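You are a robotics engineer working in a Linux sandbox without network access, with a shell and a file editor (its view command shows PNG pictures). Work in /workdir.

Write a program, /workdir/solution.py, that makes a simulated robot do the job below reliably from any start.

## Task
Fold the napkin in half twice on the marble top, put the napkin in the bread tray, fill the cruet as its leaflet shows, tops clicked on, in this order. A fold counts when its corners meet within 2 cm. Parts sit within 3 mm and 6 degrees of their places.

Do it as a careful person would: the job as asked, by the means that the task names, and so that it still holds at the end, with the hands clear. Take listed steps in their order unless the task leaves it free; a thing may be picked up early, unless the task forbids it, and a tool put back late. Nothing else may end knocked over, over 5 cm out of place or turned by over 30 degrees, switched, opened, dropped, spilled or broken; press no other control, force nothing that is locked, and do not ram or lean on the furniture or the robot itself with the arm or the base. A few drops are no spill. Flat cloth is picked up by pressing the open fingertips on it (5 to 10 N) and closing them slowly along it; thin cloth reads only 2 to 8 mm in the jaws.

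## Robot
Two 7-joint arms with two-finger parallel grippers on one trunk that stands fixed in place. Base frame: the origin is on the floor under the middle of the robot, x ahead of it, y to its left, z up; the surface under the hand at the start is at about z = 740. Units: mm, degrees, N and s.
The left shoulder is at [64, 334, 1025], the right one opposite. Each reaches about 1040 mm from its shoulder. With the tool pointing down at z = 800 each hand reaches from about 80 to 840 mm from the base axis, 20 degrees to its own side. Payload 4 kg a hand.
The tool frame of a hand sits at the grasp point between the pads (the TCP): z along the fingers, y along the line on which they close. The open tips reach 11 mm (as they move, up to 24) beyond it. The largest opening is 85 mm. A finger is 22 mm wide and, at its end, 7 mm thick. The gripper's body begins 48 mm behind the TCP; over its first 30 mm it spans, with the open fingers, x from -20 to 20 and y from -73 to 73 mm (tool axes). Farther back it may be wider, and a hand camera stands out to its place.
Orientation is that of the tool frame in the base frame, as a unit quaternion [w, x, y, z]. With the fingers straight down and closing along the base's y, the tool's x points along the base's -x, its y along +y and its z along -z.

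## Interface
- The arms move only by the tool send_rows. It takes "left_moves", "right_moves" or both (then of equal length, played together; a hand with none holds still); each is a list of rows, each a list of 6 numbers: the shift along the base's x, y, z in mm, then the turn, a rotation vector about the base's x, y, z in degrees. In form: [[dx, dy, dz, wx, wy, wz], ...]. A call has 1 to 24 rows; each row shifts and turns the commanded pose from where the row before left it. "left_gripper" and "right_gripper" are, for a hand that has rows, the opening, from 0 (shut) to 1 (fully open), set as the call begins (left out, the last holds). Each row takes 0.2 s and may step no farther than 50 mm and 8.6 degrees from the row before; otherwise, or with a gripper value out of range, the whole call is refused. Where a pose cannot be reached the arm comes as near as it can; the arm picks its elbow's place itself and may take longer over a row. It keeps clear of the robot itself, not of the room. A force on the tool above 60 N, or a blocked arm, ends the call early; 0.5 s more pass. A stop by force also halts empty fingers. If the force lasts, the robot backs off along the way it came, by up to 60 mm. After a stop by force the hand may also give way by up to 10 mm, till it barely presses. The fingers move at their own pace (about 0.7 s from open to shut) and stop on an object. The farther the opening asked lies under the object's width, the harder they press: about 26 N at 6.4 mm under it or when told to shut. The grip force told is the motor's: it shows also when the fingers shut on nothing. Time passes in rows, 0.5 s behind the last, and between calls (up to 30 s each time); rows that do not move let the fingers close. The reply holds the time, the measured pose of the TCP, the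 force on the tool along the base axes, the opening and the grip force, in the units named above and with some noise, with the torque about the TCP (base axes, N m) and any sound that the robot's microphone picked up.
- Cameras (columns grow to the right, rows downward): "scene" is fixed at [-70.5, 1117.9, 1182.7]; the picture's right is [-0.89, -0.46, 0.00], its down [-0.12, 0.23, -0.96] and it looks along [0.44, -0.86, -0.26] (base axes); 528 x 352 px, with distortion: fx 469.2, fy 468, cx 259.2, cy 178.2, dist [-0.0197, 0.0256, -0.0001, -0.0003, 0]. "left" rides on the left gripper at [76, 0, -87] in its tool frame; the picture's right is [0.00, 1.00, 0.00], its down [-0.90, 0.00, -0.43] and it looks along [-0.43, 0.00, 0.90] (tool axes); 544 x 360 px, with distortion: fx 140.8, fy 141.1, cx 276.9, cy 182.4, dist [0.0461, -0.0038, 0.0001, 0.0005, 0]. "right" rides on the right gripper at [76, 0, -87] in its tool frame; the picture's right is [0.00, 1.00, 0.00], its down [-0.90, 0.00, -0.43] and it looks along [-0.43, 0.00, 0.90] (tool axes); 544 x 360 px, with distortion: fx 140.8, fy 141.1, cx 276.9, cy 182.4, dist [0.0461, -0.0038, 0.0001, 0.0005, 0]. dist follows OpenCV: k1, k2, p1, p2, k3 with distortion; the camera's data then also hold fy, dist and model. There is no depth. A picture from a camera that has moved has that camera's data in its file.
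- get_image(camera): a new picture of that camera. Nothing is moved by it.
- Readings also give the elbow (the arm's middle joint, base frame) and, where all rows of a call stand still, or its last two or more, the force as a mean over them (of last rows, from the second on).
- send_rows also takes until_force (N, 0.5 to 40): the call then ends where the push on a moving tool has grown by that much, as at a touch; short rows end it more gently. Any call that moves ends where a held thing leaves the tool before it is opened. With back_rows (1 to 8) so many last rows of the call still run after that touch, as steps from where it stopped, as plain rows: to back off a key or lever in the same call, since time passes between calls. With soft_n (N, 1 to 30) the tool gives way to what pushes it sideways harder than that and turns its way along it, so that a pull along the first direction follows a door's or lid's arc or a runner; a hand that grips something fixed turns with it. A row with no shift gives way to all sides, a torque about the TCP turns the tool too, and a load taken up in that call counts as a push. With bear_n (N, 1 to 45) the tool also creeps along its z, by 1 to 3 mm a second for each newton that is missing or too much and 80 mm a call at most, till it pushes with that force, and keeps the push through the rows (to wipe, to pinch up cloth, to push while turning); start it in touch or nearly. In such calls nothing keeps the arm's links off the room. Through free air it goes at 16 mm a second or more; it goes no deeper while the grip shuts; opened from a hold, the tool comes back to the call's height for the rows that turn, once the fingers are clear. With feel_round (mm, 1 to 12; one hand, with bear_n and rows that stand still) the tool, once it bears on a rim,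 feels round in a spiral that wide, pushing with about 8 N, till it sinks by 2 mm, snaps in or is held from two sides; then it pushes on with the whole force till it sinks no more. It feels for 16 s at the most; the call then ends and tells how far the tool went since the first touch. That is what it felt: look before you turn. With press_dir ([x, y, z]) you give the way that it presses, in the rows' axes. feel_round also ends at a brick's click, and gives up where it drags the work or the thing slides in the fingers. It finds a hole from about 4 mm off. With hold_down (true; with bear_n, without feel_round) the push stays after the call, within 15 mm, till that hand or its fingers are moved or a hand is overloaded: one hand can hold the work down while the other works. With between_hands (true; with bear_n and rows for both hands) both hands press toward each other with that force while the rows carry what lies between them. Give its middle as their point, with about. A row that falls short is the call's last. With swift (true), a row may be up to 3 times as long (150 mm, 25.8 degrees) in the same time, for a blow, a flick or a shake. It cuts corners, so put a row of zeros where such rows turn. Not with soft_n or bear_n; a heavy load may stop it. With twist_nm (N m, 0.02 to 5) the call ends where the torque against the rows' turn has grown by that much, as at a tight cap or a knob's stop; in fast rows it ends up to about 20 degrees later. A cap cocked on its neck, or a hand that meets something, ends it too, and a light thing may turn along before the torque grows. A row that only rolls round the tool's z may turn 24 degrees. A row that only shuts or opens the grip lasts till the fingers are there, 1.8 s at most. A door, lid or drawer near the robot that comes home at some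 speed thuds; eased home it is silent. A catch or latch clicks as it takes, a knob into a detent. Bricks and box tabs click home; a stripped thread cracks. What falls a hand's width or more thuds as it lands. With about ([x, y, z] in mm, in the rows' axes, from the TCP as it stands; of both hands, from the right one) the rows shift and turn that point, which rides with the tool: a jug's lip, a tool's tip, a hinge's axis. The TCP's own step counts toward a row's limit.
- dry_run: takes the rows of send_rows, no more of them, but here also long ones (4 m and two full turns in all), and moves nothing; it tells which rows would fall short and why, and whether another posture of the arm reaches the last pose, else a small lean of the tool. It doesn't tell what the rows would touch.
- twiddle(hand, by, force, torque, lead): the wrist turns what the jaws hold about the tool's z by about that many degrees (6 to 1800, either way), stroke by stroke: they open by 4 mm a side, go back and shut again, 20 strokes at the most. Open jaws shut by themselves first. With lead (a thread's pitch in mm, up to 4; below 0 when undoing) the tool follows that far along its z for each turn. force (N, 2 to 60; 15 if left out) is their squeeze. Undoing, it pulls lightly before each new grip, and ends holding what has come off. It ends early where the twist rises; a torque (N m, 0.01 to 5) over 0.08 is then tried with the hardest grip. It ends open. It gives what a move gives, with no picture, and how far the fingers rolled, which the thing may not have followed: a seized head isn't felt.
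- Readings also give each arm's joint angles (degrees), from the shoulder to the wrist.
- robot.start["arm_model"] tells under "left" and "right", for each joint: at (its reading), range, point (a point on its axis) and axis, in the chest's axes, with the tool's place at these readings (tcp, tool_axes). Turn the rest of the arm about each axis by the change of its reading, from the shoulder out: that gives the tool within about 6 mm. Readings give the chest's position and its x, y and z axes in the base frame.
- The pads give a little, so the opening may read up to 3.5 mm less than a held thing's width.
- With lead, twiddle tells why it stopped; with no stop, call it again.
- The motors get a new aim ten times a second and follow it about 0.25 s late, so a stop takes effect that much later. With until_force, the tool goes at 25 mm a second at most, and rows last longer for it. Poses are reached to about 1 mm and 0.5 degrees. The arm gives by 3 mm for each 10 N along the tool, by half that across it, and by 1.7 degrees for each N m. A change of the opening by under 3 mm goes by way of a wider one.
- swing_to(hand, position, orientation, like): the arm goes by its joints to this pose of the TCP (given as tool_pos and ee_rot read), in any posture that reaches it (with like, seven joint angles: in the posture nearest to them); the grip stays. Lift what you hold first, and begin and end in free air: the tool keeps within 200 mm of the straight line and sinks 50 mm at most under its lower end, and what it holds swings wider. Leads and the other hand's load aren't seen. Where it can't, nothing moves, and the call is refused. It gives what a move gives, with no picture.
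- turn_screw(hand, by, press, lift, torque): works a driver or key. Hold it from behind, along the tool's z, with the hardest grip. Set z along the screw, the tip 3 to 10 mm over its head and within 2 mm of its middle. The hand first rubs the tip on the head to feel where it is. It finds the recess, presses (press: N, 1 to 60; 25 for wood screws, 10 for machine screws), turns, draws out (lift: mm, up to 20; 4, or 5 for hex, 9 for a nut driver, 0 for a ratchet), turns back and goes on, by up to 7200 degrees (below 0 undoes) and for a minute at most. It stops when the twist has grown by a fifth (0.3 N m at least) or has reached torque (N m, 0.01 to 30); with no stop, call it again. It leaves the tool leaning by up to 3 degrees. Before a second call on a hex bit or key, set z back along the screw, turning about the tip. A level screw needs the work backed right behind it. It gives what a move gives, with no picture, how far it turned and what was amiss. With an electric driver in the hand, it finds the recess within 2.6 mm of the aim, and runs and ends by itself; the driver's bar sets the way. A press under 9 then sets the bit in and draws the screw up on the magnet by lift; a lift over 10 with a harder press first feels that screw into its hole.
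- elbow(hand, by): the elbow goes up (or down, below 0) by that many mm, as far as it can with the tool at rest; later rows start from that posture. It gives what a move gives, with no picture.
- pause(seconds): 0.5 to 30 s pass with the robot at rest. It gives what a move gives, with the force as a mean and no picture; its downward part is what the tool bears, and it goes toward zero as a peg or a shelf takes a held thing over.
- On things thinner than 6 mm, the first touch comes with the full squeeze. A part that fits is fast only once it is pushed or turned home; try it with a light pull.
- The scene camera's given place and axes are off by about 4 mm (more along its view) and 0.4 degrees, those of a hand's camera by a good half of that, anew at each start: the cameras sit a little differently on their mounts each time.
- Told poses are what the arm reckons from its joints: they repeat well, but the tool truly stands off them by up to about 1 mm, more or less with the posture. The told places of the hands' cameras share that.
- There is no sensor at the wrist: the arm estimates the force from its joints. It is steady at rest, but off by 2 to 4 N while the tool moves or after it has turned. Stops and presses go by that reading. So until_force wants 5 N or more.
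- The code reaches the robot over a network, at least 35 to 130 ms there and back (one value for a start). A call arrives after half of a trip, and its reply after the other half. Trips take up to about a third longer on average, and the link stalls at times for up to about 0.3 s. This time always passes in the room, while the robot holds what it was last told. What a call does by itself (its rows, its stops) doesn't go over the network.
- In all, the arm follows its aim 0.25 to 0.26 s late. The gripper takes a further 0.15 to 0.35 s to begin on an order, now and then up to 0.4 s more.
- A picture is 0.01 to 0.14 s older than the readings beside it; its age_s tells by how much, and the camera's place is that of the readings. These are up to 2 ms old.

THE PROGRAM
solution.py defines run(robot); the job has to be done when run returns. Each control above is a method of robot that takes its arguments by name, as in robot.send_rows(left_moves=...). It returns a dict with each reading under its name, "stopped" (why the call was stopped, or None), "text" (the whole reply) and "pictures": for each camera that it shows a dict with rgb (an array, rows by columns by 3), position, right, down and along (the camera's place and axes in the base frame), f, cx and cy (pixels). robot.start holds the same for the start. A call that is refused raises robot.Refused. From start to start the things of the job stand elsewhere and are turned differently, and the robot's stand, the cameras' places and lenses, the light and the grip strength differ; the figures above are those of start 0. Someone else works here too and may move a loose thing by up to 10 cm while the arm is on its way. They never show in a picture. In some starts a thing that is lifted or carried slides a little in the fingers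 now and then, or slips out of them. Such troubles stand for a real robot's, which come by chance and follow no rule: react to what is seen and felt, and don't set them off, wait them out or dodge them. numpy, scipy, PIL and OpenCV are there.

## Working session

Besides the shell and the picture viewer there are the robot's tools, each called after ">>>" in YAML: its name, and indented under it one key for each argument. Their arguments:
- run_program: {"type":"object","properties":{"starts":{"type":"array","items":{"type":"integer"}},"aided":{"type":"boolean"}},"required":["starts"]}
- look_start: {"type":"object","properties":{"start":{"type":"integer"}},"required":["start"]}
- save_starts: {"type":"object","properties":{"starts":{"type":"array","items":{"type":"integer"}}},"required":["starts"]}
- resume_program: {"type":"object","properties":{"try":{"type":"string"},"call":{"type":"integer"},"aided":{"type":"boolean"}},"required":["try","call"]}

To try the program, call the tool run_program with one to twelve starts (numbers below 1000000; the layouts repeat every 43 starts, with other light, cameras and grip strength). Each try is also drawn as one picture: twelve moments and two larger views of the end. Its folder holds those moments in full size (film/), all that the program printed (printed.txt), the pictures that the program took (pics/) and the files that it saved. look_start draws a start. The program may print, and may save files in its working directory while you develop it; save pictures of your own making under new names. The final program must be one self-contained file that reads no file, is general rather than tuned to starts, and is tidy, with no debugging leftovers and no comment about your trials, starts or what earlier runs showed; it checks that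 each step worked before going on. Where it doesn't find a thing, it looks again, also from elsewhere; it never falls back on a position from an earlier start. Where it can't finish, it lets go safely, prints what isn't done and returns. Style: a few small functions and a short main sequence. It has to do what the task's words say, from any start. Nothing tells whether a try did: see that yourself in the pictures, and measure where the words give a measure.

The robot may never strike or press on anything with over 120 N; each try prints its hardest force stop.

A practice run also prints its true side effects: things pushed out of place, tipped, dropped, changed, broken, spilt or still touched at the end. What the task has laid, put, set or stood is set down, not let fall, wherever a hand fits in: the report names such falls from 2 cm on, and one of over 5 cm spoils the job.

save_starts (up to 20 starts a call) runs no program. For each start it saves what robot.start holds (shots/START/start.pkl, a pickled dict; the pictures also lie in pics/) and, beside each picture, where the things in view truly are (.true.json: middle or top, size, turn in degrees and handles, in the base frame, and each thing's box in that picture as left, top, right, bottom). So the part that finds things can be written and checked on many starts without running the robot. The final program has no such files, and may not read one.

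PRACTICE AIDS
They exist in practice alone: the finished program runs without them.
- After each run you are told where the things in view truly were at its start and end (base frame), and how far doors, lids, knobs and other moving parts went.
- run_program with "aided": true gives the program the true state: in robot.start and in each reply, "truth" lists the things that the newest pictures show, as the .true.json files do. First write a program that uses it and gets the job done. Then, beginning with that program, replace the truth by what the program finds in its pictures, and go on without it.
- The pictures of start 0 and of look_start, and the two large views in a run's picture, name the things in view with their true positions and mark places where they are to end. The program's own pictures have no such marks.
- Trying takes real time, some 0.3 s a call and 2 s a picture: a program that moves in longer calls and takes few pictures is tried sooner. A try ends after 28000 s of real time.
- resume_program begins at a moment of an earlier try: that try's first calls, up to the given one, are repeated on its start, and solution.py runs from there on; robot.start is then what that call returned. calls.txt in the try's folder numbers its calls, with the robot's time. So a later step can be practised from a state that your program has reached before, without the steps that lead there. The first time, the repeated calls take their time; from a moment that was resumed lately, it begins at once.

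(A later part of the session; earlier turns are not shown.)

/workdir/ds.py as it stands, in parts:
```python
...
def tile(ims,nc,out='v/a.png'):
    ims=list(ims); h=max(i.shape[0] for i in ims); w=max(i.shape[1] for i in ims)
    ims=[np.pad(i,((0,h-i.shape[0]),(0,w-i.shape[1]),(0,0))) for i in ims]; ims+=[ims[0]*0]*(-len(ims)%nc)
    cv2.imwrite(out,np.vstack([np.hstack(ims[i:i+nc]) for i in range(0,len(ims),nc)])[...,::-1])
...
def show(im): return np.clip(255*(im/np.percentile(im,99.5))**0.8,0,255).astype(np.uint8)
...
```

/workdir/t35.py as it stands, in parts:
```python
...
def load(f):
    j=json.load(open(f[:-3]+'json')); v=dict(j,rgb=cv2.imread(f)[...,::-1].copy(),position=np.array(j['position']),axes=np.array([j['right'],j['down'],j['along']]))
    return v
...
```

View /workdir/runs/057_start1048/film.png

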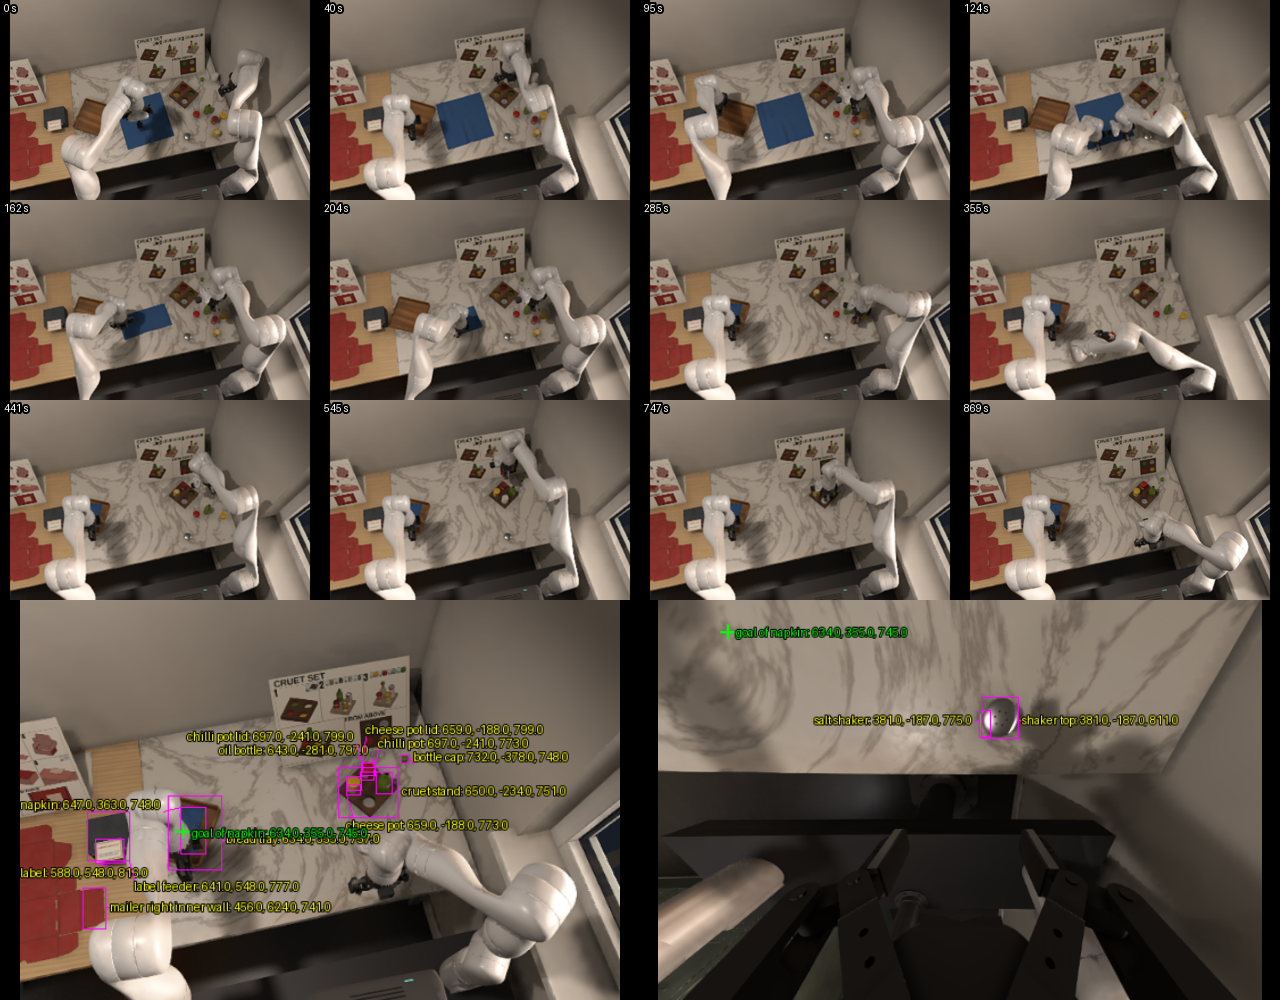

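```bash
cd /workdir && cat dev/job.py
```

```text
# ---------------------------------------------------------------- the scene

@lru_cache
def hand_points(gap):
    return np.vstack([box_points(box, 12 if box[2][0] > -150 else 30) for box in hand_boxes(gap)])


class Scene:
    """Where things were last seen; a part is known by the middle of its foot."""

    def __init__(self, rig):
        self.front, self.wall = find_marble(rig.picture("left"))
        self.wells = find_wells([rig.picture("right")], (self.front + 320, self.wall + 200), (120, 130))
        self.napkin, self.napkin_turn = np.tile((self.front + 280, self.wall + 560), (4, 1)), 0
        self.loose, self.seated = {}, {}

    def open_ground(self, spot):
        """The nearest place where the right hand can turn any way."""
        return np.array([np.clip(spot[0], self.front + 165, 580), max(spot[1], self.wall + 135), TRAVEL])

    def in_stand(self, points):
        """How far points lie outside the stand's outline."""
        sides = (self.wells[[2, 1], :2] - self.wells[0, :2]) / 66
        return abs((points[..., :2] - self.wells[:, :2].mean(0)) @ sides.T).max(-1) - STAND_SIDE / 2

    def room(self, pose, gap, spared=(), load=np.zeros((0, 3))):
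        """The least distance from the right hand and its load to what they must not touch, or to the end of reach."""
        points = pose[:3] + orientation(pose).apply(hand_points(gap))
        x, y, z = points.T
        sill = np.max([y - self.wall - 50, x - self.front - 60, 997 - z, z - 1050], axis=0)
        leaflet = 0.8 * (self.front + LEAFLET_FOOT - x) + 0.58 * (z - TABLE)
        stand = np.maximum(self.in_stand(points), z - STAND_TOP) + 9
        gaps = [y - self.wall - 3, sill, leaflet, stand, [spare_reach("right", pose)]]
        points = np.r_[points, load]
        z = points[:, 2]
        for part, foot in [*self.loose.items(), *self.seated.items()]:
            if part not in spared:
                radius = np.where(z > foot[2] + 85, 12, part.width / 2)
                gaps.append(np.maximum(distance(points, foot) - radius, z - foot[2] - part.height))
        return min(np.min(gap) for gap in gaps)


def travel(rig, scene, goal, **options):
    """Take the right hand over everything to a pose, by way of open ground if the straight way is tight."""
    stops = [np.r_[rig.aim["right"][:2], max(TRAVEL, rig.aim["right"][2]), rig.aim["right"][3:]], np.array(goal, float)]
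    if any(scene.room(pose, 60) < 3 for pose in np.linspace(*stops, 25)[1:-1]):
        stops[1:1] = [np.r_[scene.open_ground(pose), pose[3:]] for pose in stops]
    for pose in stops:
        if not np.allclose(pose, rig.aim["right"], atol=1.5) and rig.go("right", pose, **options):
            return False
        rig.raise_elbow()
    return True


def look_round(rig, scene, aside=0):
    """Views of the right of the marble, where the cruet's parts are."""
    views = []
    for x, y in ((60, 120), (200, 120), (340, 120), (340, 290), (200, 290), (60, 290)):
        pose = within_reach("right", (scene.front + x - aside, scene.wall + y + aside, 900, -180, 0))
        rig.go("right", pose) if views else travel(rig, scene, pose, gap=85)
        views.append(rig.picture("right"))
        rig.raise_elbow()
    return views


def take_stock(scene, views):
    """Find the stand, and the parts that stand outside it. Returns the views without the parts."""
    wells = find_wells(views, (scene.front + 280, scene.wall + 230), (170, 200))
    if wells is not None and (not scene.seated or distance(wells, scene.wells).max() > 3):
        scene.seated = {part: foot + (wells - scene.wells)[part.well] for part, foot in scene.seated.items()}
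        scene.wells = wells
    scene.loose = {}
    for part in [*scene.seated, *(part for part in VESSELS + TOPS if part not in scene.seated)]:
        if part not in scene.seated:
            points, scores = match(views, part, np.array([scene.front + 230, scene.wall + 295, TABLE]), (220, 275), 1.5)
            for other, foot in scene.loose.items():
                scores[distance(points, foot) < (part.width + other.width) / 2 - 3] = 0
            spot, score = best_cell(points, scores * (scene.in_stand(points) > 8))
            if score < convincing(part):
                continue
            scene.loose[part] = np.r_[spot, TABLE]
        views = [blot_out(view, part, {**scene.loose, **scene.seated}[part]) for view in views]
    return views


def survey(rig, scene, aside=0):
    return take_stock(scene, look_round(rig, scene, aside))


def sightings(view, landmarks):
    """Where the rings on these parts seem to be; not a number for those that aren't seen."""
    feet = [pinpoint(view, part, foot, 16) for part, foot in landmarks]
    return np.array([np.full(3, np.nan) if foot is None else foot + part.height * UP
                     for foot, (part, _) in zip(feet, landmarks)])


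def calibrate_right(rig, scene):
    """Sight the wells and then the parts from several sides, to learn how the right camera sits on its mount."""
    if scene.wells is None:
        rig.go("right", (scene.front + 200, scene.wall + 220, 980, -180, 0))
        scene.wells = find_wells([rig.picture("right")], (scene.front + 280, scene.wall + 230), (130, 160))
    if scene.wells is None:
        raise GiveUp("the cruet stand is not in sight")
    x, y, _ = scene.wells.mean(0)
    x, y, views = min(x, 700), max(y, scene.wall + 135), []
    for pose in ((x, y, 890, -90, 0), (x, y, 890, -270, 0), (x - 90, y, 890, -180, 0), (x, y, 930, -180, 0)):
        rig.go("right", within_reach("right", pose))
        views.append(rig.picture("right"))
    views += look_round(rig, scene)
    for _ in range(2):
        landmarks = [*((WELL, well) for well in scene.wells), *scene.loose.items()]
        rig.camera_error["right"] = calibrate(views, [sightings(view, landmarks) for view in views])
        take_stock(scene, [corrected(view, rig.camera_error["right"]) for view in views[4:]])


# ---------------------------------------------------------------- handling the cruet's parts

OPENING = 16  # beyond a part's width
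CROSSWISE = -60  # the yaw at which the right hand can lean far both ways
SEARCH = [side * 0.58 * count ** 0.5 * heading(137.5 * count) for side in (1, -1) for count in range(2, 30)]  # spirals


def grip_pose(part, foot, yaw, lean):
    """The pose in which the hand holds a part that stands upright on this foot point."""
    tilt = np.radians(lean)
    pad = foot + UP * (part.grip + 8 * np.cos(tilt) + 11 * abs(np.sin(tilt)))
    return np.r_[pad - orientation((0, 0, 0, yaw, lean)).apply(UP * (tip_length(part.width) - 8)), yaw, lean]


def look_pose(part, foot, yaw, lean):
    """The pose for a close look, with the fingertips just over the part."""
    return grip_pose(part, foot + (part.height - part.grip + 12) * UP, yaw, lean)


def way_up(scene, pose):
    """The two poses by which the hand leaves this one: straight up, and then on to the height of travel.

    A leaning hand is drawn back on the way, for the camera to see past it, or to miss the window sill.
    """
    by_sill = pose[4] < 0 and pose[0] < scene.front + 160 and pose[1] < scene.wall + 400
    knee, back = (830, 3 * pose[4]) if by_sill else (860, 2.2 * np.clip(pose[4], 0, 28))
    return np.r_[pose[:2], max(pose[2], knee), pose[3:]], np.r_[pose[:2] + back * heading(pose[3]), TRAVEL, pose[3:]]


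def yaws(foot):
    """The yaws that the right wrist allows over this point."""
    return range(int(bearing(foot - SHOULDER["right"])) - 315, -44, 5)


def best_yaw(scene, part, foot, lean, spared):
    """The room round the hand, and the yaw that gives it, for holding a part at this foot point."""
    gap, choices = part.width + OPENING, []
    for yaw in yaws(foot):
        pose = grip_pose(part, foot, yaw, lean)
        way = [pose, look_pose(part, foot, yaw, lean), *np.linspace(*way_up(scene, pose), 5)]
        room = min(scene.room(step, gap, spared, rim(part, foot + step[:3] - pose[:3])) for step in way)
        choices.append((min(room, 20) - abs(yaw + 150) / 80, room, yaw))
    return max(choices)[1:]


def plan(scene, part, goal, spared):
    """The least lean, and the yaws at both ends, with which a part can be taken to its goal."""
    choices = []
    for lean in (0, -8, 8, -15, 15, -22, 22, -28, 28):
        (room, yaw), (goal_room, goal_yaw) = (best_yaw(scene, part, foot, lean, spared)
                                              for foot in (scene.loose[part], goal))
        choices.append((min(room, goal_room), lean, yaw, goal_yaw))
        if choices[-1][0] > 5:
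            break
    return max(choices)[1:]


def descend(rig, scene, pose):
    """Bring the right hand over a pose and down to it. False if it is stopped on the way."""
    knee = way_up(scene, pose)[0]
    knee[2] = max(pose[2], min(rig.aim["right"][2], knee[2]))
    if rig.go("right", knee, step=25):
        return False
    return not rig.level(["right"], pose[2], step=5, until_force=12) or rig.position("right")[2] < pose[2] + 3


def withdraw(rig, scene):
    """Lift the right hand out from among the parts."""
    knee, top = way_up(scene, rig.aim["right"])
    if not rig.go("right", knee, step=20):
        rig.go("right", top, step=25)


def holds(rig, part):
    return abs(rig.gap("right") - part.width) < 5


def lift(rig, scene, part, foot):
    """Shut the fingers on a part and lift it. Returns its foot point in the tool frame, or None."""
    held = rig.rotation("right").inv().apply(foot - rig.position("right")) * [1, 0, 1]
    rig.shift(["right"], rows=4, gap=0)
    if not holds(rig, part):
        return None
    withdraw(rig, scene)
    return held


def pick(rig, scene, part, foot, yaw, lean):
    """Close in on a part, looking twice, and lift it."""
    carry(rig, scene, part, foot, yaw, lean, gap=part.width + OPENING)
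    for pose_for in (look_pose, grip_pose):
        foot = pinpoint(rig.picture("right"), part, foot)
        if foot is None or not descend(rig, scene, pose_for(part, foot, yaw, lean)):
            return None
    return lift(rig, scene, part, foot)


def carry(rig, scene, part, foot, yaw, lean, **options):
    """Take the hand high over a part's foot point. False if it is stopped."""
    return travel(rig, scene, way_up(scene, grip_pose(part, foot, yaw, lean))[1], **options)


def offset(rig, point, spot):
    """From a spot to a point that rides with the right tool."""
    return rig.position("right") + rig.rotation("right").apply(point) - spot


def lower(rig, scene, point, spot, force):
    """Lower a point that rides with the tool straight onto a spot, till it pushes. False if it is stopped far above."""
    pose = rig.aim["right"]
    if not descend(rig, scene, np.r_[spot + 28 * UP - orientation(pose).apply(point), pose[3:]]):
        return False
    rig.shift(["right"], np.clip(-offset(rig, point, spot)[:2], -6, 6), rows=2)
    rig.shift(["right"], rise=-32 - 0.6 * force, step=2.3, until_force=force)
    return True


def let_go(rig, scene, part):
    rig.shift(["right"], rows=3, gap=part.width + OPENING)
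    if rig.aim["right"][2] < TRAVEL - 5:
        withdraw(rig, scene)


def set_down(rig, scene, part, held, foot, yaw, lean):
    """Put a held part on the marble. True if it has come there in the fingers."""
    carry(rig, scene, part, foot, yaw, lean)
    down = rig.gap("right") > 5 and lower(rig, scene, held, foot, 9) and holds(rig, part)
    let_go(rig, scene, part)
    return down


def sight(rig, scene, part):
    """The foot point where a held part belongs in the stand, as seen now, or None."""
    spot = pinpoint(rig.picture("right"), WELL if part in VESSELS else VESSELS[part.well], scene.wells[part.well])
    return None if spot is None else spot + part.seat * UP


def insert(rig, scene, part, held, foot):
    """Set a held part on its seat, tapping round for the way in. True if it has gone in."""
    if not lower(rig, scene, held, foot, 6):
        return False
    centre = rig.aim["right"][:2].copy()
    for aside in SEARCH:
        if offset(rig, held, foot)[2] < (5 if part in TOPS else 9):
            return True
        rig.shift(["right"], rise=4)
        rig.go("right", centre + aside)
        rig.shift(["right"], rise=-22, step=2.3, until_force=6)
    return False


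def click(rig, scene, part, foot, snaps):
    """Push a top home and let it go; till it snaps, press it with the shut fingertips. True if it has snapped."""
    for force in (15, 25):
        if rig.snaps == snaps:
            rig.shift(["right"], rise=-3 - 0.4 * force, step=1.5, until_force=force)
    let_go(rig, scene, part)
    tips = np.array([-11 * np.sign(round(rig.aim["right"][4] / 8)), 0, tip_length(0)])
    for force in (28, 38):
        if rig.snaps == snaps:
            rig.shift(["right"], rows=3, gap=0)
            lower(rig, scene, tips, foot + part.height * UP, force)
            rig.shift(["right"], rise=20, rows=2)
    return rig.snaps > snaps


def fit(rig, scene, part):
    """One try at putting a vessel in its well, or a top on its vessel. If it fails, the part is put back."""
    origin, seat = scene.loose[part], scene.wells[part.well] + part.seat * UP
    lean, yaw, seat_yaw = plan(scene, part, seat, (part, VESSELS[part.well]))
    held = pick(rig, scene, part, origin, yaw, lean)
    arrived = held is not None and holds(rig, part) and carry(rig, scene, part, seat, seat_yaw, lean)
    foot, snaps = sight(rig, scene, part) if arrived and holds(rig, part) else None, rig.snaps
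    if foot is not None and insert(rig, scene, part, held, foot):
        if part in VESSELS:
            let_go(rig, scene, part)
        if part in VESSELS or click(rig, scene, part, foot, snaps):
            scene.seated[part] = foot
            del scene.loose[part]
            return True
        held = pick(rig, scene, part, foot + 2 * UP, seat_yaw, lean)
    if held is None:
        let_go(rig, scene, part)
    else:
        set_down(rig, scene, part, held, origin, yaw, lean)
    return False


def lying_grip(scene, part, middle, axis):
    """The roomiest grip on a lying vessel, by its sides or its ends: the shape that the fingers meet, yaw and lean."""
    outward, choices = heading(bearing(middle - SHOULDER["right"])), []
    for yaw, lean in product(yaws(middle), (0, -12, 12, -24, 24, -36, 36)):
        by_ends, askew = round((yaw - axis) / 90) % 2, abs((yaw - axis + 45) % 90 - 45)
        shape = part._replace(width=part.height if by_ends else part.width, grip=-6)
        if askew < 18 and shape.width < 75 and -lean * heading(yaw) @ outward < 22:
            pose = grip_pose(shape, middle, yaw, lean)
            way = [pose, *np.linspace(*way_up(scene, pose), 5)]
            room = min(scene.room(step, shape.width + OPENING) for step in way)
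            choices.append((min(room, 8) - askew / 4 - abs(lean) / 30 - 2 * by_ends, shape, yaw, lean))
    return max(choices, key=lambda choice: choice[0])[1:]


def fetch(rig, scene, part, views, goal):
    """Find a vessel that has fallen over, and lay it crosswise with its middle at the goal. True if it lies there."""
< truncated lines 320-390 >
...holds(rig, part):
        set_down(rig, scene, part, held, goal, goal_yaw, lean)
    else:
        set_down(rig, scene, part, held, scene.loose[part], yaw, lean)


# ---------------------------------------------------------------- the napkin

# A fold pinches an edge with these hands, each that far in from its side, and carries it to short of the opposite
# edge. Cloth that is bunched in the jaws needs more way: so much for each mm of their opening.
Fold = namedtuple("Fold", "turn hands gap inset press short bunched aside release sweep_gap sweep_height")
FOLDS = (Fold(0, {"left": 58, "right": 58}, 38, 14, 739.1, 26, 0, 0, 771, 20, 747),
         Fold(-90, {"left": 70}, 42, 17, 737.1, 50, 3.4, 4, 775, 22, 751))
INWARD = {"left": -1, "right": 1}
TRAY_WALL = 83  # from the tray's middle to the TCP, with a finger against the inside of its wall
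INTO_TRAY = ((-100, 830), (0, 810), (56, 800), (76, 773))  # along its diagonal, and height


def overview(rig, scene, hand):
    """Look down on the whole napkin."""
    spot, seen = scene.napkin.mean(0), None
    for attempt in range(5):
        rig.go(hand, within_reach(hand, (spot[0], spot[1] - 25, 985, -90, 0)), gap=85)
        view = rig.picture(hand)
        cloth = find_cloth([view])
        if not len(cloth):
            spot = (scene.front + 150 + 70 * attempt, scene.wall + 560)
            continue
        seen, (scene.napkin, scene.napkin_turn) = view, outline(cloth, scene.napkin_turn)
        if distance(scene.napkin.mean(0), spot) < 25:
            break
        spot = scene.napkin.mean(0)
    if seen is None:
        raise GiveUp("the napkin is not in sight")
    return seen


def calibrate_left(rig, scene):
    """Sight the napkin's corners from three sides, to learn how the left camera sits on its mount."""
    views, corners = [], np.full((3, 4, 3), TABLE + 2)
    for seen, yaw in zip(corners, (-270, -180, -90)):
        rig.go("left", within_reach("left", np.r_[scene.napkin.mean(0) + 25 * heading(yaw), 985, yaw, 0]), gap=85)
        views.append(rig.picture("left"))
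        seen[:, :2] = outline(find_cloth(views[-1:]), scene.napkin_turn)[0]
    corners[distance(corners, scene.napkin) > 15] = np.nan
    rig.camera_error["left"] = calibrate(views, corners, scene.napkin)
    overview(rig, scene, "left")


def needed_pull(scene):
    """How far the napkin must be drawn in during the first fold, for both arms to reach its far right corner."""
    ahead, left = heading(scene.napkin_turn), heading(scene.napkin_turn + 90)
    for pull in range(0, 120, 10):
        spot = scene.napkin[3] - (55 + pull) * ahead + 55 * left
        if min(spare_reach("right", np.r_[spot + 16 * ahead, 800, 0, 0]),
               spare_reach("left", np.r_[spot - 70 * ahead, 800, 0, 0])) > 5:
            break
    return pull


def clearance(scene, feet):
    """How far vessels on these feet stand from where the napkin and the hands will be during the folds."""
    ahead, left = ((feet[..., :2] - scene.napkin[2]) @ heading(scene.napkin_turn + side) for side in (0, 90))
    pull = needed_pull(scene)
    return -np.maximum(np.minimum(ahead + max(70, pull + 20), left + 26), np.minimum(ahead + pull - 90, left + 85))


def clear_napkin(rig, scene):
    """Move away the vessels that stand on the napkin or where the hands will be."""
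    for attempt in range(6):
        in_way = [part for part in VESSELS if part in scene.loose and clearance(scene, scene.loose[part]) < 0]
        if not in_way:
            return
        park(rig, scene, in_way[0])
        survey(rig, scene, 10 * attempt)
        travel(rig, scene, HOME["right"])
        overview(rig, scene, "right")
    raise GiveUp("the napkin is not clear")


def hover(rig, scene, poses_for):
    """Bring hands over the napkin till they are where its corners, as seen from there, want them."""
    for _ in range(3):
        poses = poses_for(scene.napkin)
        rig.move({hand: within_reach(hand, pose) for hand, pose in poses.items()})
        before, cloth = scene.napkin, find_cloth([rig.picture(hand) for hand in poses])
        scene.napkin = np.array([corner(cloth, scene.napkin_turn + quarter) for quarter in range(0, 360, 90)])
        if distance(before, scene.napkin).min() < 12:
            break
    return poses_for(scene.napkin)


def have_cloth(rig, hands):
    return all(rig.gap(hand) > 0.9 for hand in hands)


def pinch(rig, poses, gap, press, still=False):
    """Press the open fingertips on the cloth, shut them along it and lift a little. True if each hand has it.

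    With still, the hand moves along as it shuts, so that the finger on the cloth's side stays where it is.
    """
    rig.move({hand: np.r_[pose[:2], 870, pose[3:]] for hand, pose in poses.items()}, gap=gap)
    rig.level(poses, 768 + tip_length(gap))
    if rig.level(poses, 747 + tip_length(gap), step=5, until_force=12):
        return False
    for opening, rows in zip(np.linspace(gap, 0, 4), (3, 2, 2, 3)):
        along, z = still * (gap - opening) / 2, press + tip_length(opening)
        rig.move({hand: np.r_[pose[:2] + along * heading(pose[3] + 90), z] for hand, pose in poses.items()},
                 rows=rows, gap=opening)
    rig.shift(poses, rows=2)
    apart = 6 * (len(poses) - 1)
    rig.move({hand: rig.aim[hand][:3] + np.r_[apart * INWARD[hand] * heading(pose[3]), 20]
              for hand, pose in poses.items()}, rows=3)
    return have_cloth(rig, poses)


def release(rig, hands, gap):
    rig.shift(hands, rows=3, gap=gap)
    rig.level(hands, TRAVEL)


def fold(rig, scene, way, pull):
    """One try at folding the napkin in half. If a hand loses it, it is laid back."""
    turn = scene.napkin_turn + way.turn
    along, left = heading(turn), heading(turn + 90)
    insets = dict(way.hands)

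    def pinches(corners):
        near = dict(zip(BOTH, np.roll(corners, -way.turn // 90, axis=0)[1:3]))
        return {hand: np.r_[near[hand] + way.inset * along + INWARD[hand] * inset * left, TRAVEL, turn - 90, 0]
                for hand, inset in insets.items()}

    for _ in range(4):
        poses = hover(rig, scene, pinches)
        if pinch(rig, poses, way.gap, way.press, len(insets) == 1):
            break
        if rig.state["stopped"] and "right" in insets:
            insets["right"] += 22
        release(rig, insets, way.gap)
    else:
        raise GiveUp("the napkin can't be pinched")
    rig.shift(insets, rise=110, step=15)
    if pull and have_cloth(rig, insets):
        rig.shift(insets, -pull * along, step=12)
    if not have_cloth(rig, insets):
        lay_down(rig, {hand: rig.aim[hand][:2] - 80 * along for hand in insets}, way.release)
        return release(rig, insets, way.gap)
    cloth = find_cloth([rig.picture(hand) for hand in insets])
    cloth = cloth[(cloth - rig.aim["left"][:2]) @ along > 90]
    far = {"left": corner(cloth, turn), "right": corner(cloth, turn - 90)}
    short = way.short - way.bunched * np.clip(rig.gap("left"), 2.5, 5.5)
    goals = {hand: far[hand] + (INWARD[hand] * inset + way.aside) * left - short * along
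             for hand, inset in insets.items()}
    if len(goals) == 2:
        spread = ((goals["left"] - goals["right"]) @ left - distance(*(rig.aim[hand] for hand in BOTH))) / 2
        goals = {hand: goal + INWARD[hand] * spread * left for hand, goal in goals.items()}
    lay_down(rig, goals, way.release)
    sweep(rig, insets, 42 * along, way.sweep_gap, way.sweep_height)
    rig.level(insets, 900)


def lay_down(rig, goals, z):
    share = np.arange(1, 17)[:, None] / 16
    forward, down = np.sin(share * np.pi / 2), (1 - np.cos(share * np.pi)) / 2
    rig.follow({hand: rig.aim[hand] + forward * np.r_[goal - rig.aim[hand][:2], 0, 0, 0]
                + down * np.r_[0, 0, z - rig.aim[hand][2], 0, 0] for hand, goal in goals.items()})


def sweep(rig, hands, way, gap, height):
    """Let go, and stroke the cloth's edge flat with the fingertips."""
    rig.shift(hands, rows=3, gap=gap)
    rig.level(hands, height + tip_length(gap), rows=2)
    rig.shift(hands, way, rows=8)
    rig.shift(hands, rise=30, rows=3)


def edge_lengths(scene):
    """The lengths of the napkin's left, near, right and far edge."""
    return distance(scene.napkin, np.roll(scene.napkin, -1, axis=0))


def fold_napkin(rig, scene):
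    for way in FOLDS:
        before = edge_lengths(scene)
        halved = before / np.roll([2, 1, 2, 1], way.turn // 90)
        for _ in range(3):
            fold(rig, scene, way, 0 if way.turn else needed_pull(scene))
            rig.go("right", HOME["right"])
            overview(rig, scene, "left")
            if abs(edge_lengths(scene) - before).max() > 35:
                break
        if abs(edge_lengths(scene) - halved).max() > 28:
            raise GiveUp("the napkin's corners don't meet")


def find_tray(rig, scene):
    """Look for the tray, and again from straight above it."""
    spot, reach = (scene.front + 260, 290), (200, 130)
    for attempt in range(4):
        rig.go("left", within_reach("left", (spot[0], spot[1] - 70, 1000, -90, 0)), gap=85)
        found, score, turn = find_square([rig.picture("left")], spot, reach, TRAY_TOP, TRAY_SIDE, ORANGE)
        if score > SURE and distance(found, spot) < 25:
            return found, turn
        spot = found if score > SURE else (scene.front + 160 + 100 * attempt, 290)
    raise GiveUp("the bread tray is not in sight")


def tray_gap(scene, middle, turn):
    """The least distance of the tray from the napkin's left edge."""
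    wall = middle + TRAY_SIDE / 2 * np.array([heading(turn + side) + share * heading(turn + side + 90)
                                              for side in range(0, 360, 90) for share in np.linspace(-1, 1, 21)])
    beside = wall[abs((wall - scene.napkin.mean(0)) @ heading(scene.napkin_turn)) < 160]
    return np.min((beside - scene.napkin[0]) @ heading(scene.napkin_turn + 90), initial=100)


def tug(rig, scene):
    """Draw the napkin a little to the right, by the far end of its right edge."""
    ahead, left = heading(scene.napkin_turn), heading(scene.napkin_turn + 90)
    pose = within_reach("right", np.r_[scene.napkin[3] - 45 * ahead + 14 * left, TRAVEL, scene.napkin_turn - 180, 0])
    rig.go("right", pose)
    if pinch(rig, {"right": pose}, 38, 739.1):
        rig.shift(["right"], -20 * left, step=3)
    release(rig, ["right"], 20)
    rig.go("right", HOME["right"])


def make_room(rig, scene):
    """Slide the tray a little aside if no finger fits between it and the napkin; if that clings, tug it free."""
    for attempt in range(3):
        middle, turn = find_tray(rig, scene)
        gap = tray_gap(scene, middle, turn)
        if gap > (12 if attempt else 30):
            return
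        way = scene.napkin_turn + 90 + (turn - scene.napkin_turn + 45) % 90 - 45
        slide = 0 if attempt else min((35 - gap) / (heading(way) @ heading(scene.napkin_turn + 90)), 35)
        rig.go("left", np.r_[middle + 45 * heading(way), 860, way - 180, 0], gap=50)
        if not rig.level(["left"], 757 + tip_length(50), step=10, until_force=15):
            rig.shift(["left"], (TRAY_WALL - 45 + slide) * heading(way), step=4)
            if attempt:
                tug(rig, scene)
            rig.shift(["left"], -10 * heading(way), rise=10)
        rig.level(["left"], TRAVEL)
        overview(rig, scene, "left")
    raise GiveUp("the napkin is caught on the tray")


def tow(rig, spot, z):
    """Draw the hanging napkin to a spot, the left hand turning with the way in which the cloth trails."""
    pose, poses = rig.aim["left"], []
    way = np.r_[spot, z] - pose[:3]
    count = min(int(np.linalg.norm(way) / 11) + 1, 24)
    for _ in range(count):
        turn = np.clip(np.degrees(way[:2] @ heading(pose[3]) / count / 100), -7, 7)
        pose = pose + np.r_[way / count, turn, 2 * (spare_reach("left", pose) < 15 and pose[4] < 25)]
        poses.append(pose)
    rig.follow({"left": poses})


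def draw_into_tray(rig, scene):
    """Draw the napkin by its closed corner over the rim, along a diagonal of the tray. Returns where the tray was."""
    middle, turn = find_tray(rig, scene)

    def pinches(corners):
        return {"left": np.r_[corners[1] - 11 * heading(scene.napkin_turn + 135), TRAVEL, scene.napkin_turn - 135, 0]}

    if not pinch(rig, hover(rig, scene, pinches), 46, 736, True):
        release(rig, ["left"], 46)
        return middle
    rig.shift(["left"], rise=80, step=15)
    diagonal = (turn + 45) % 90 + 90 * (middle[0] < scene.napkin[:, 0].mean() + 30 and middle[0] < 620)
    diagonal += 90 * (diagonal < 20) - 90 * (diagonal > 165)
    way = heading(diagonal)
    if diagonal < 90:
        tow(rig, middle - 240 * way, 860)
    tow(rig, middle - 150 * way, 850)
    swerve = np.clip((rig.aim["left"][3] + 270 - diagonal) / 4, 0, 10)  # as the cloth cuts the corner
    for along, z in INTO_TRAY:
        tow(rig, middle + along * way + swerve * heading(diagonal + 90), z)
    rig.shift(["left"], rows=3, gap=30)
    rig.shift(["left"], rise=60, rows=3)
    scene.napkin = scene.napkin - scene.napkin.mean(0) + middle
    return middle


def put_in_tray(rig, scene):
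    for _ in range(4):
        spot = draw_into_tray(rig, scene)
        middle, _, turn = find_square([overview(rig, scene, "left")], spot, 110, TRAY_TOP, TRAY_SIDE, ORANGE)
        if abs((scene.napkin - middle) @ heading(np.array([turn, turn + 90]))).max() < TRAY_SIDE / 2 + 25:
            return rig.go("left", HOME["left"])
        if distance(scene.napkin.mean(0), middle) < TRAY_SIDE / 2:
            break
    raise GiveUp("the napkin is not in the tray")


# ---------------------------------------------------------------- the job

def get_ready(rig):
    """Find everything, learn how the cameras sit and make room round the napkin."""
    for hand in BOTH:
        rig.swing_home(hand)
    scene = Scene(rig)
    calibrate_right(rig, scene)
    travel(rig, scene, HOME["right"])
    overview(rig, scene, "right")
    clear_napkin(rig, scene)
    rig.go("right", HOME["right"])
    calibrate_left(rig, scene)
    make_room(rig, scene)
    clear_napkin(rig, scene)
    rig.go("left", (rig.aim["left"][0], scene.napkin[1, 1]))
    return scene


def let_all_go(rig):
    """Set down what the hands hold, and lift them clear."""
    for hand in BOTH:
        rig.sync(hand)
        if rig.state[hand + "_grasp_force"] > 5:
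            rig.level([hand], TABLE + tip_length(0) + 5, step=5, until_force=8)
            rig.shift([hand], rows=3, gap=rig.gap(hand) + OPENING)
        rig.level([hand], max(TRAVEL, rig.aim[hand][2]))


def run(robot):
    rig = Rig(robot)
    steps = {fold_napkin: "folding the napkin", put_in_tray: "putting it in the tray", fill_cruet: "filling the cruet"}
    try:
        scene = get_ready(rig)
        for step in list(steps):
            step(rig, scene)
            del steps[step]
    except (GiveUp, robot.Refused) as reason:
        print(f"Not done: {', '.join(steps.values())} ({reason})")
        let_all_go(rig)
```

```bash
cd /workdir && sed -n 318,392p dev/job.py; cat t35.py; cat t34.py
```

```text
def fetch(rig, scene, part, views, goal):
    """Find a vessel that has fallen over, and lay it crosswise with its middle at the goal. True if it lies there."""
    points = grid((scene.front + 230, scene.wall + 330), (210, 330), TABLE + part.width / 2, 2)
    middle, axis = find_lying(views, part, points, scene.in_stand(points) > 8)
    if middle is None:
        return False
    shape, yaw, lean = lying_grip(scene, part, middle, axis)
    carry(rig, scene, shape, middle, yaw, lean, gap=shape.width + OPENING)
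    held = lift(rig, scene, shape, middle) if descend(rig, scene, grip_pose(shape, middle, yaw, lean)) else None
    if held is None:
        let_go(rig, scene, shape)
        return False
    if shape.width != part.width:
        return set_down(rig, scene, shape, held, goal, CROSSWISE - 90, 0)
    return set_down(rig, scene, shape, held, goal, CROSSWISE - 180 * (lean > 0), lean)


def lean_over(rig, pose):
    """Bring the right hand high over a pose, in stages, so that its elbow stays up."""
    for stage in np.linspace(rig.aim["right"], np.r_[pose[:2], 900, pose[3:]], 4)[1:]:
        rig.go("right", stage)
        rig.raise_elbow()


def stand_up(rig, scene, part, views):
    """Stand a fallen vessel on its foot: grip it leaning one way, and set it down leaning the other."""
    foot, along = np.array([max(scene.front + 110, 420), scene.wall + 520, TABLE]), np.r_[heading(CROSSWISE), 0]
    middle, to_foot = foot + UP * part.width / 2, along * body_length(part) / 2
    if not fetch(rig, scene, part, views, middle):
        return
    poses = [grip_pose(part._replace(grip=-13), middle, CROSSWISE, lean) for lean in (-40, 50)]
    lean_over(rig, poses[0])
    rig.level(["right"], 860, gap=part.width + OPENING)
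    down = descend(rig, scene, poses[0])
    if not shows_mouth(rig.picture("right"), part, middle + to_foot - along * part.height, CROSSWISE + 180):
        poses, to_foot = poses[::-1], -to_foot
        withdraw(rig, scene)
        lean_over(rig, poses[0])
        down = descend(rig, scene, poses[0])
    held = lift(rig, scene, part, middle + to_foot) if down else None
    if held is not None:
        lean_over(rig, poses[1])
        if holds(rig, part) and lower(rig, scene, held, foot, 9):
            scene.loose[part] = foot
    let_go(rig, scene, part)
    lean_over(rig, np.r_[foot, CROSSWISE, 0])


def fill_cruet(rig, scene):
    survey(rig, scene)
    for part in VESSELS + TOPS:
        for attempt in range(6):
            if part in scene.loose and fit(rig, scene, part):
                break
            views = survey(rig, scene, 12 * attempt)
            if part in VESSELS and part not in scene.loose:
                stand_up(rig, scene, part, views)
        else:
            raise GiveUp("the " + part.name + " is not in its place")
    travel(rig, scene, HOME["right"])


def park(rig, scene, part):
    """Stand a part on free ground, away from the napkin."""
    points = grid((scene.front + 230, scene.wall + 220), (170, 130), TABLE, 10)
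    free = np.min([scene.in_stand(points) + 20, clearance(scene, points) + 45,
                   *(distance(points, foot) for foot in scene.loose.values())], axis=0)
    goal = np.r_[best_cell(points, np.minimum(free, 100) - distance(points, scene.loose[part]) / 20)[0], TABLE]
    lean, yaw, goal_yaw = plan(scene, part, goal, [part])
    held = pick(rig, scene, part, scene.loose[part], yaw, lean)
    if held is None:
        let_go(rig, scene, part)
    elif holds(rig, part):
        set_down(rig, scene, part, held, goal, goal_yaw, lean)
    else:
import sys,json
from ds import *
use('core','see','job')
def load(f):
    j=json.load(open(f[:-3]+'json')); v=dict(j,rgb=cv2.imread(f)[...,::-1].copy(),position=np.array(j['position']),axes=np.array([j['right'],j['down'],j['along']]))
    return v
ims=[]
for R in sys.argv[1:]:
    fs=sorted(glob.glob(R+'/pics/*_left.png'),key=lambda f:int(f.split('/')[-1].split('_')[0]))[-7:]
    for f in fs:
        v=load(f); c=v['position']+v['axes'][2]*40; P=grid((c[0],c[1]-50),(170,200),742,0.7)
        im=cv2.remap(v['rgb'],project(v,P).astype('f4'),None,cv2.INTER_CUBIC)[::-1,::-1]
        im=np.ascontiguousarray(show(im)); cv2.putText(im,R[-4:]+' '+f.split('/')[-1],(5,15),0,.5,(255,0,0),1); ims.append(im)
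ims=[i for k,i in enumerate(ims) if k%7 in (0,2,3,6)]
tile([cv2.resize(i,None,fx=.75,fy=.75,interpolation=cv2.INTER_AREA) for i in ims],4)
import sys,json
from ds import *
R=sys.argv[1]; ims=[]
for k in sys.argv[2].split(','):
    f=glob.glob(R+'/pics/%03d_*.png'%int(k))[0]; im=cv2.imread(f)[...,::-1].copy(); j=json.load(open(f[:-3]+'json'))
    im=show(im); cv2.putText(im,k+' '+str(j['position']),(5,15),0,.45,(255,255,0),1); ims.append(im)
tile(ims,int(sys.argv[3]) if len(sys.argv)>3 else 3)
```

```bash
cd /workdir && cut -c1-230 runs/057_start1048/calls.txt | sed -n '1,3p;425,540p'
```

```text
1 12.5 s swing_to
2 25.1 s swing_to
3 25.1 s get_image
425 654.9 s send_rows
426 655.6 s send_rows
427 657.3 s send_rows
428 658.0 s send_rows
429 659.0 s send_rows
430 660.4 s send_rows
431 661.1 s send_rows
432 661.9 s send_rows
433 663.5 s send_rows
434 664.3 s send_rows
435 665.0 s send_rows
436 666.6 s send_rows
437 667.3 s send_rows
438 668.1 s send_rows
439 669.6 s send_rows
440 670.4 s send_rows
441 671.1 s send_rows
442 672.7 s send_rows
443 673.5 s send_rows
444 674.3 s send_rows
445 675.8 s send_rows
446 676.6 s send_rows
447 677.3 s send_rows
448 678.9 s send_rows
449 679.7 s send_rows
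450 680.4 s send_rows
451 682.0 s send_rows
452 682.8 s send_rows
453 683.5 s send_rows
454 685.1 s send_rows
455 686.0 s send_rows
456 686.8 s send_rows
457 688.3 s send_rows
458 689.0 s send_rows
459 689.8 s send_rows
460 691.3 s send_rows
461 692.1 s send_rows
462 692.9 s send_rows
463 694.5 s send_rows
464 695.4 s send_rows
465 696.1 s send_rows
466 697.6 s send_rows
467 698.4 s send_rows
468 699.1 s send_rows
469 700.7 s send_rows
470 701.5 s send_rows
471 702.3 s send_rows
472 703.8 s send_rows
473 704.5 s send_rows
474 705.3 s send_rows
475 706.9 s send_rows
476 707.6 s send_rows
477 708.4 s send_rows
478 709.9 s send_rows
479 710.7 s send_rows
480 711.5 s send_rows
481 713.0 s send_rows
482 713.8 s send_rows
483 714.5 s send_rows
484 716.1 s send_rows
485 716.8 s send_rows
486 717.6 s send_rows
487 719.1 s send_rows
488 719.9 s send_rows
489 720.7 s send_rows
490 722.2 s send_rows
491 723.0 s send_rows
492 723.9 s send_rows
493 725.5 s send_rows
494 726.2 s send_rows
495 727.0 s send_rows
496 728.5 s send_rows
497 729.3 s send_rows
498 730.0 s send_rows
499 731.6 s send_rows
500 732.4 s send_rows
501 733.2 s send_rows
502 734.8 s send_rows
503 735.5 s send_rows
504 736.3 s send_rows
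505 737.9 s send_rows
506 738.6 s send_rows
507 739.4 s send_rows
508 741.0 s send_rows
509 741.7 s send_rows
510 742.5 s send_rows
511 744.0 s send_rows
512 744.8 s send_rows
513 745.6 s send_rows
514 747.2 s send_rows
515 747.9 s send_rows
516 748.7 s send_rows
517 750.2 s send_rows
518 751.0 s send_rows
519 751.8 s send_rows
520 753.3 s send_rows
521 754.0 s send_rows
522 754.8 s send_rows
523 756.4 s send_rows
524 757.6 s send_rows
525 759.7 s send_rows
526 761.1 s send_rows
527 763.4 s send_rows
528 764.6 s send_rows
529 765.3 s send_rows
530 767.0 s send_rows
531 769.4 s send_rows
532 769.5 s get_image
533 770.9 s send_rows
534 770.9 s get_image
535 773.0 s send_rows
536 773.1 s get_image
537 774.7 s send_rows
538 774.8 s get_image
539 776.9 s send_rows
540 776.9 s get_image
```

```bash
cd /workdir && ls runs/057_start1048/pics | grep png | tr '\n' ' '; echo; ls runs/057_start1054/pics | grep png | tr '\n' ' '; python3 t34.py runs/057_start1048 339,342,349,360,363,371 3; cp v/a.png v/b.png; python3 t35.py runs/057_start1048 runs/057_start1054 runs/057_start1049
```

```text
000_left.png 000_right.png 000_scene.png 005_left.png 006_right.png 008_right.png 012_right.png 014_right.png 017_right.png 020_right.png 022_right.png 025_right.png 027_right.png 029_right.png 031_right.png 037_right.png 039_right.png 044_left.png 046_left.png 049_left.png 051_left.png 053_left.png 055_left.png 065_left.png 067_left.png 069_left.png 073_left.png 074_right.png 087_left.png 088_right.png 099_left.png 101_left.png 114_left.png 124_left.png 126_left.png 129_left.png 131_left.png 153_left.png 157_right.png 160_right.png 163_right.png 166_right.png 168_right.png 170_right.png 173_right.png 177_right.png 184_right.png 194_right.png 198_right.png 206_right.png 208_right.png 211_right.png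 213_right.png 215_right.png 217_right.png 242_right.png 274_right.png 277_right.png 286_right.png 299_right.png 302_right.png 309_right.png 319_right.png 322_right.png 329_right.png 339_right.png 342_right.png 349_right.png 360_right.png 363_right.png 371_right.png 381_right.png 384_right.png 392_right.png 578_right.png 580_right.png 582_right.png 584_right.png 586_right.png 588_right.png 591_right.png 593_right.png 595_right.png 598_right.png 600_right.png 602_right.png 605_right.png 607_right.png 609_right.png 611_right.png 613_right.png 615_right.png 619_right.png 622_right.png 625_right.png 628_right.png 630_right.png 632_right.png 636_right.png 641_right.png 643_right.png 645_right.png 647_right.png 649_right.png 651_right.png 654_right.png 657_right.png 659_right.png 661_right.png 663_right.png 665_right.png 667_right.png 
000_left.png 000_right.png 000_scene.png 005_left.png 006_right.png 008_right.png 012_right.png 014_right.png 017_right.png 020_right.png 022_right.png 025_right.png 027_right.png 029_right.png 032_right.png 038_right.png 040_right.png 043_right.png 046_right.png 059_right.png 062_right.png 064_right.png 067_right.png 069_right.png 071_right.png 079_right.png 084_left.png 086_left.png 089_left.png 091_left.png 093_left.png 095_left.png 099_left.png 100_right.png 114_left.png 115_right.png 126_left.png 128_left.png 130_left.png 143_left.png 153_left.png 155_left.png 157_left.png 160_left.png 181_left.png 186_right.png 188_right.png 190_right.png 192_right.png 194_right.png 196_right.png 200_right.png 203_right.png 211_right.png 220_right.png 224_right.png 231_right.png 241_right.png 243_right.png 245_right.png 247_right.png 250_right.png 252_right.png 255_right.png 258_right.png 260_right.png 262_right.png 264_right.png 266_right.png 269_right.png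 294_right.png 323_right.png 326_right.png 337_right.png 339_right.png 341_right.png 344_right.png 346_right.png 348_right.png 374_right.png 404_right.png 407_right.png 416_right.png 425_right.png 428_right.png 430_right.png 433_right.png 435_right.png 437_right.png 439_right.png 442_right.png 445_right.png 452_right.png 465_right.png 468_right.png 475_right.png 489_right.png 492_right.png 499_right.png 510_right.png 513_right.png 520_right.png 539_right.png 542_right.png 549_right.png 
```

View /workdir/v/a.png

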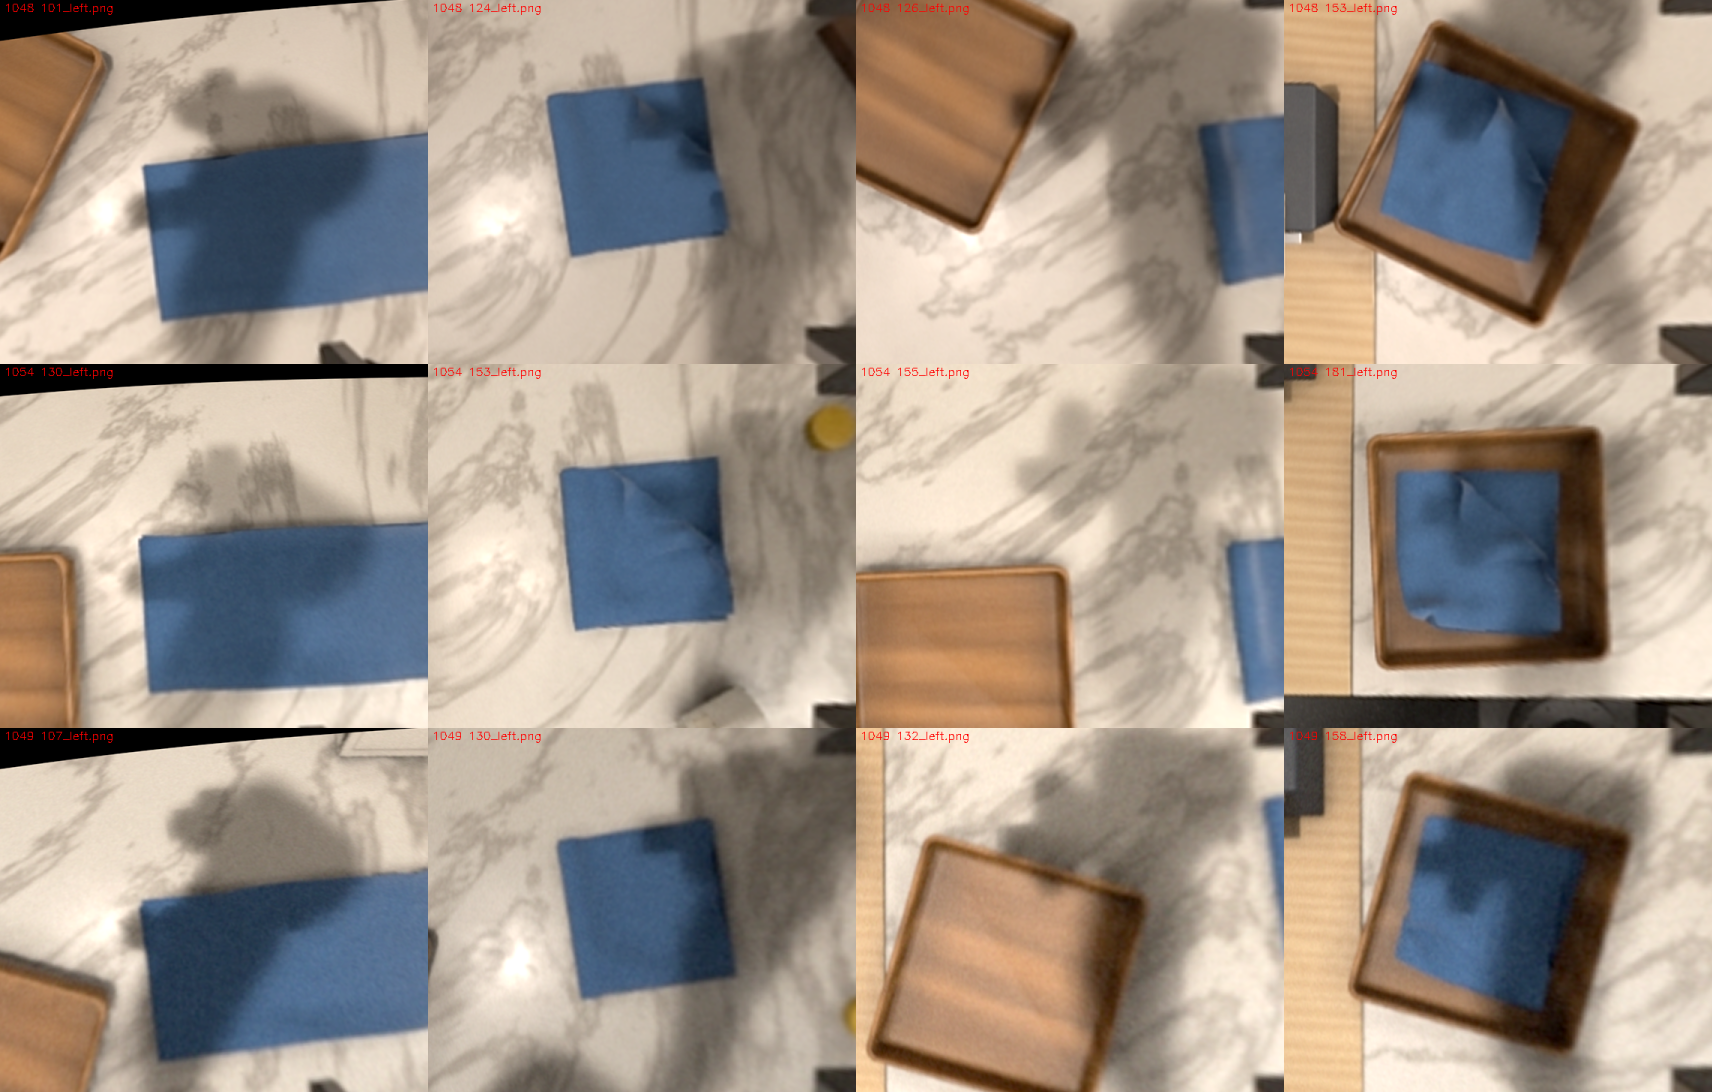

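```bash
cd /workdir && diff dev/job6.py dev/job.py; cat > t39.py <<'E'
import sys,json
from ds import *
ims=[]
for R in sys.argv[1:]:
    fs=sorted(glob.glob(R+'/pics/*_left.png'),key=lambda f:int(f.split('/')[-1].split('_')[0]))
    # picture while holding in fold 2: the first left-only picture after the last two-hand pair whose camera is below 960
    c=[]
    for f in fs:
        j=json.load(open(f[:-3]+'json'))
        if j['position'][2]<975 and abs(j['along'][1])<0.2 and j['along'][0]>0 or j['position'][2]<975: c.append((f,j))
    f,j=c[-1]
    im=show(cv2.imread(f)[...,::-1].copy()); cv2.putText(im,R[-4:]+' '+f.split('/')[-1]+str(np.round(j['position'])),(5,15),0,.45,(255,255,0),1); ims.append(im)
tile(ims,3)
E
python3 t39.py runs/057_start10{48,54,44,45,46,47,49,50,51}
```

```text
398,401c398,402
< # A fold pinches an edge with these hands, each that far in from its side, and carries it to the opposite edge.
< Fold = namedtuple("Fold", "turn hands gap inset press short aside release sweep_gap sweep_height")
< FOLDS = (Fold(0, {"left": 58, "right": 58}, 38, 14, 739.1, 26, 0, 771, 20, 747),
<          Fold(-90, {"left": 70}, 42, 17, 737.1, 34, 4, 775, 22, 751))
---
> # A fold pinches an edge with these hands, each that far in from its side, and carries it to short of the opposite
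> # edge. Cloth that is bunched in the jaws needs more way: so much for each mm of their opening.
> Fold = namedtuple("Fold", "turn hands gap inset press short bunched aside release sweep_gap sweep_height")
> FOLDS = (Fold(0, {"left": 58, "right": 58}, 38, 14, 739.1, 26, 0, 0, 771, 20, 747),
>          Fold(-90, {"left": 70}, 42, 17, 737.1, 50, 3.4, 4, 775, 22, 751))
427,431c428,436
<     """Compare the napkin's corners as both cameras see them, to learn how the left one sits."""
<     known, view = scene.napkin, overview(rig, scene, "left")
<     if distance(known, scene.napkin).max() < 20:
<         rig.camera_error["left"] = calibrate([view], [np.c_[scene.napkin, [TABLE + 2] * 4]], known)
<         scene.napkin = known
---
>     """Sight the napkin's corners from three sides, to learn how the left camera sits on its mount."""
>     views, corners = [], np.full((3, 4, 3), TABLE + 2)
>     for seen, yaw in zip(corners, (-270, -180, -90)):
>         rig.go("left", within_reach("left", np.r_[scene.napkin.mean(0) + 25 * heading(yaw), 985, yaw, 0]), gap=85)
>         views.append(rig.picture("left"))
>         seen[:, :2] = outline(find_cloth(views[-1:]), scene.napkin_turn)[0]
>     corners[distance(corners, scene.napkin) > 15] = np.nan
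>     rig.camera_error["left"] = calibrate(views, corners, scene.napkin)
>     overview(rig, scene, "left")
535c540,541
<     goals = {hand: far[hand] + (INWARD[hand] * inset + way.aside) * left - way.short * along
---
>     short = way.short - way.bunched * np.clip(rig.gap("left"), 2.5, 5.5)
>     goals = {hand: far[hand] + (INWARD[hand] * inset + way.aside) * left - short * alongTraceback (most recent call last):
  File "/workdir/t39.py", line 11, in <module>
    f,j=c[-1]
        ~^^^^
IndexError: list index out of range
```

View /workdir/v/a.png

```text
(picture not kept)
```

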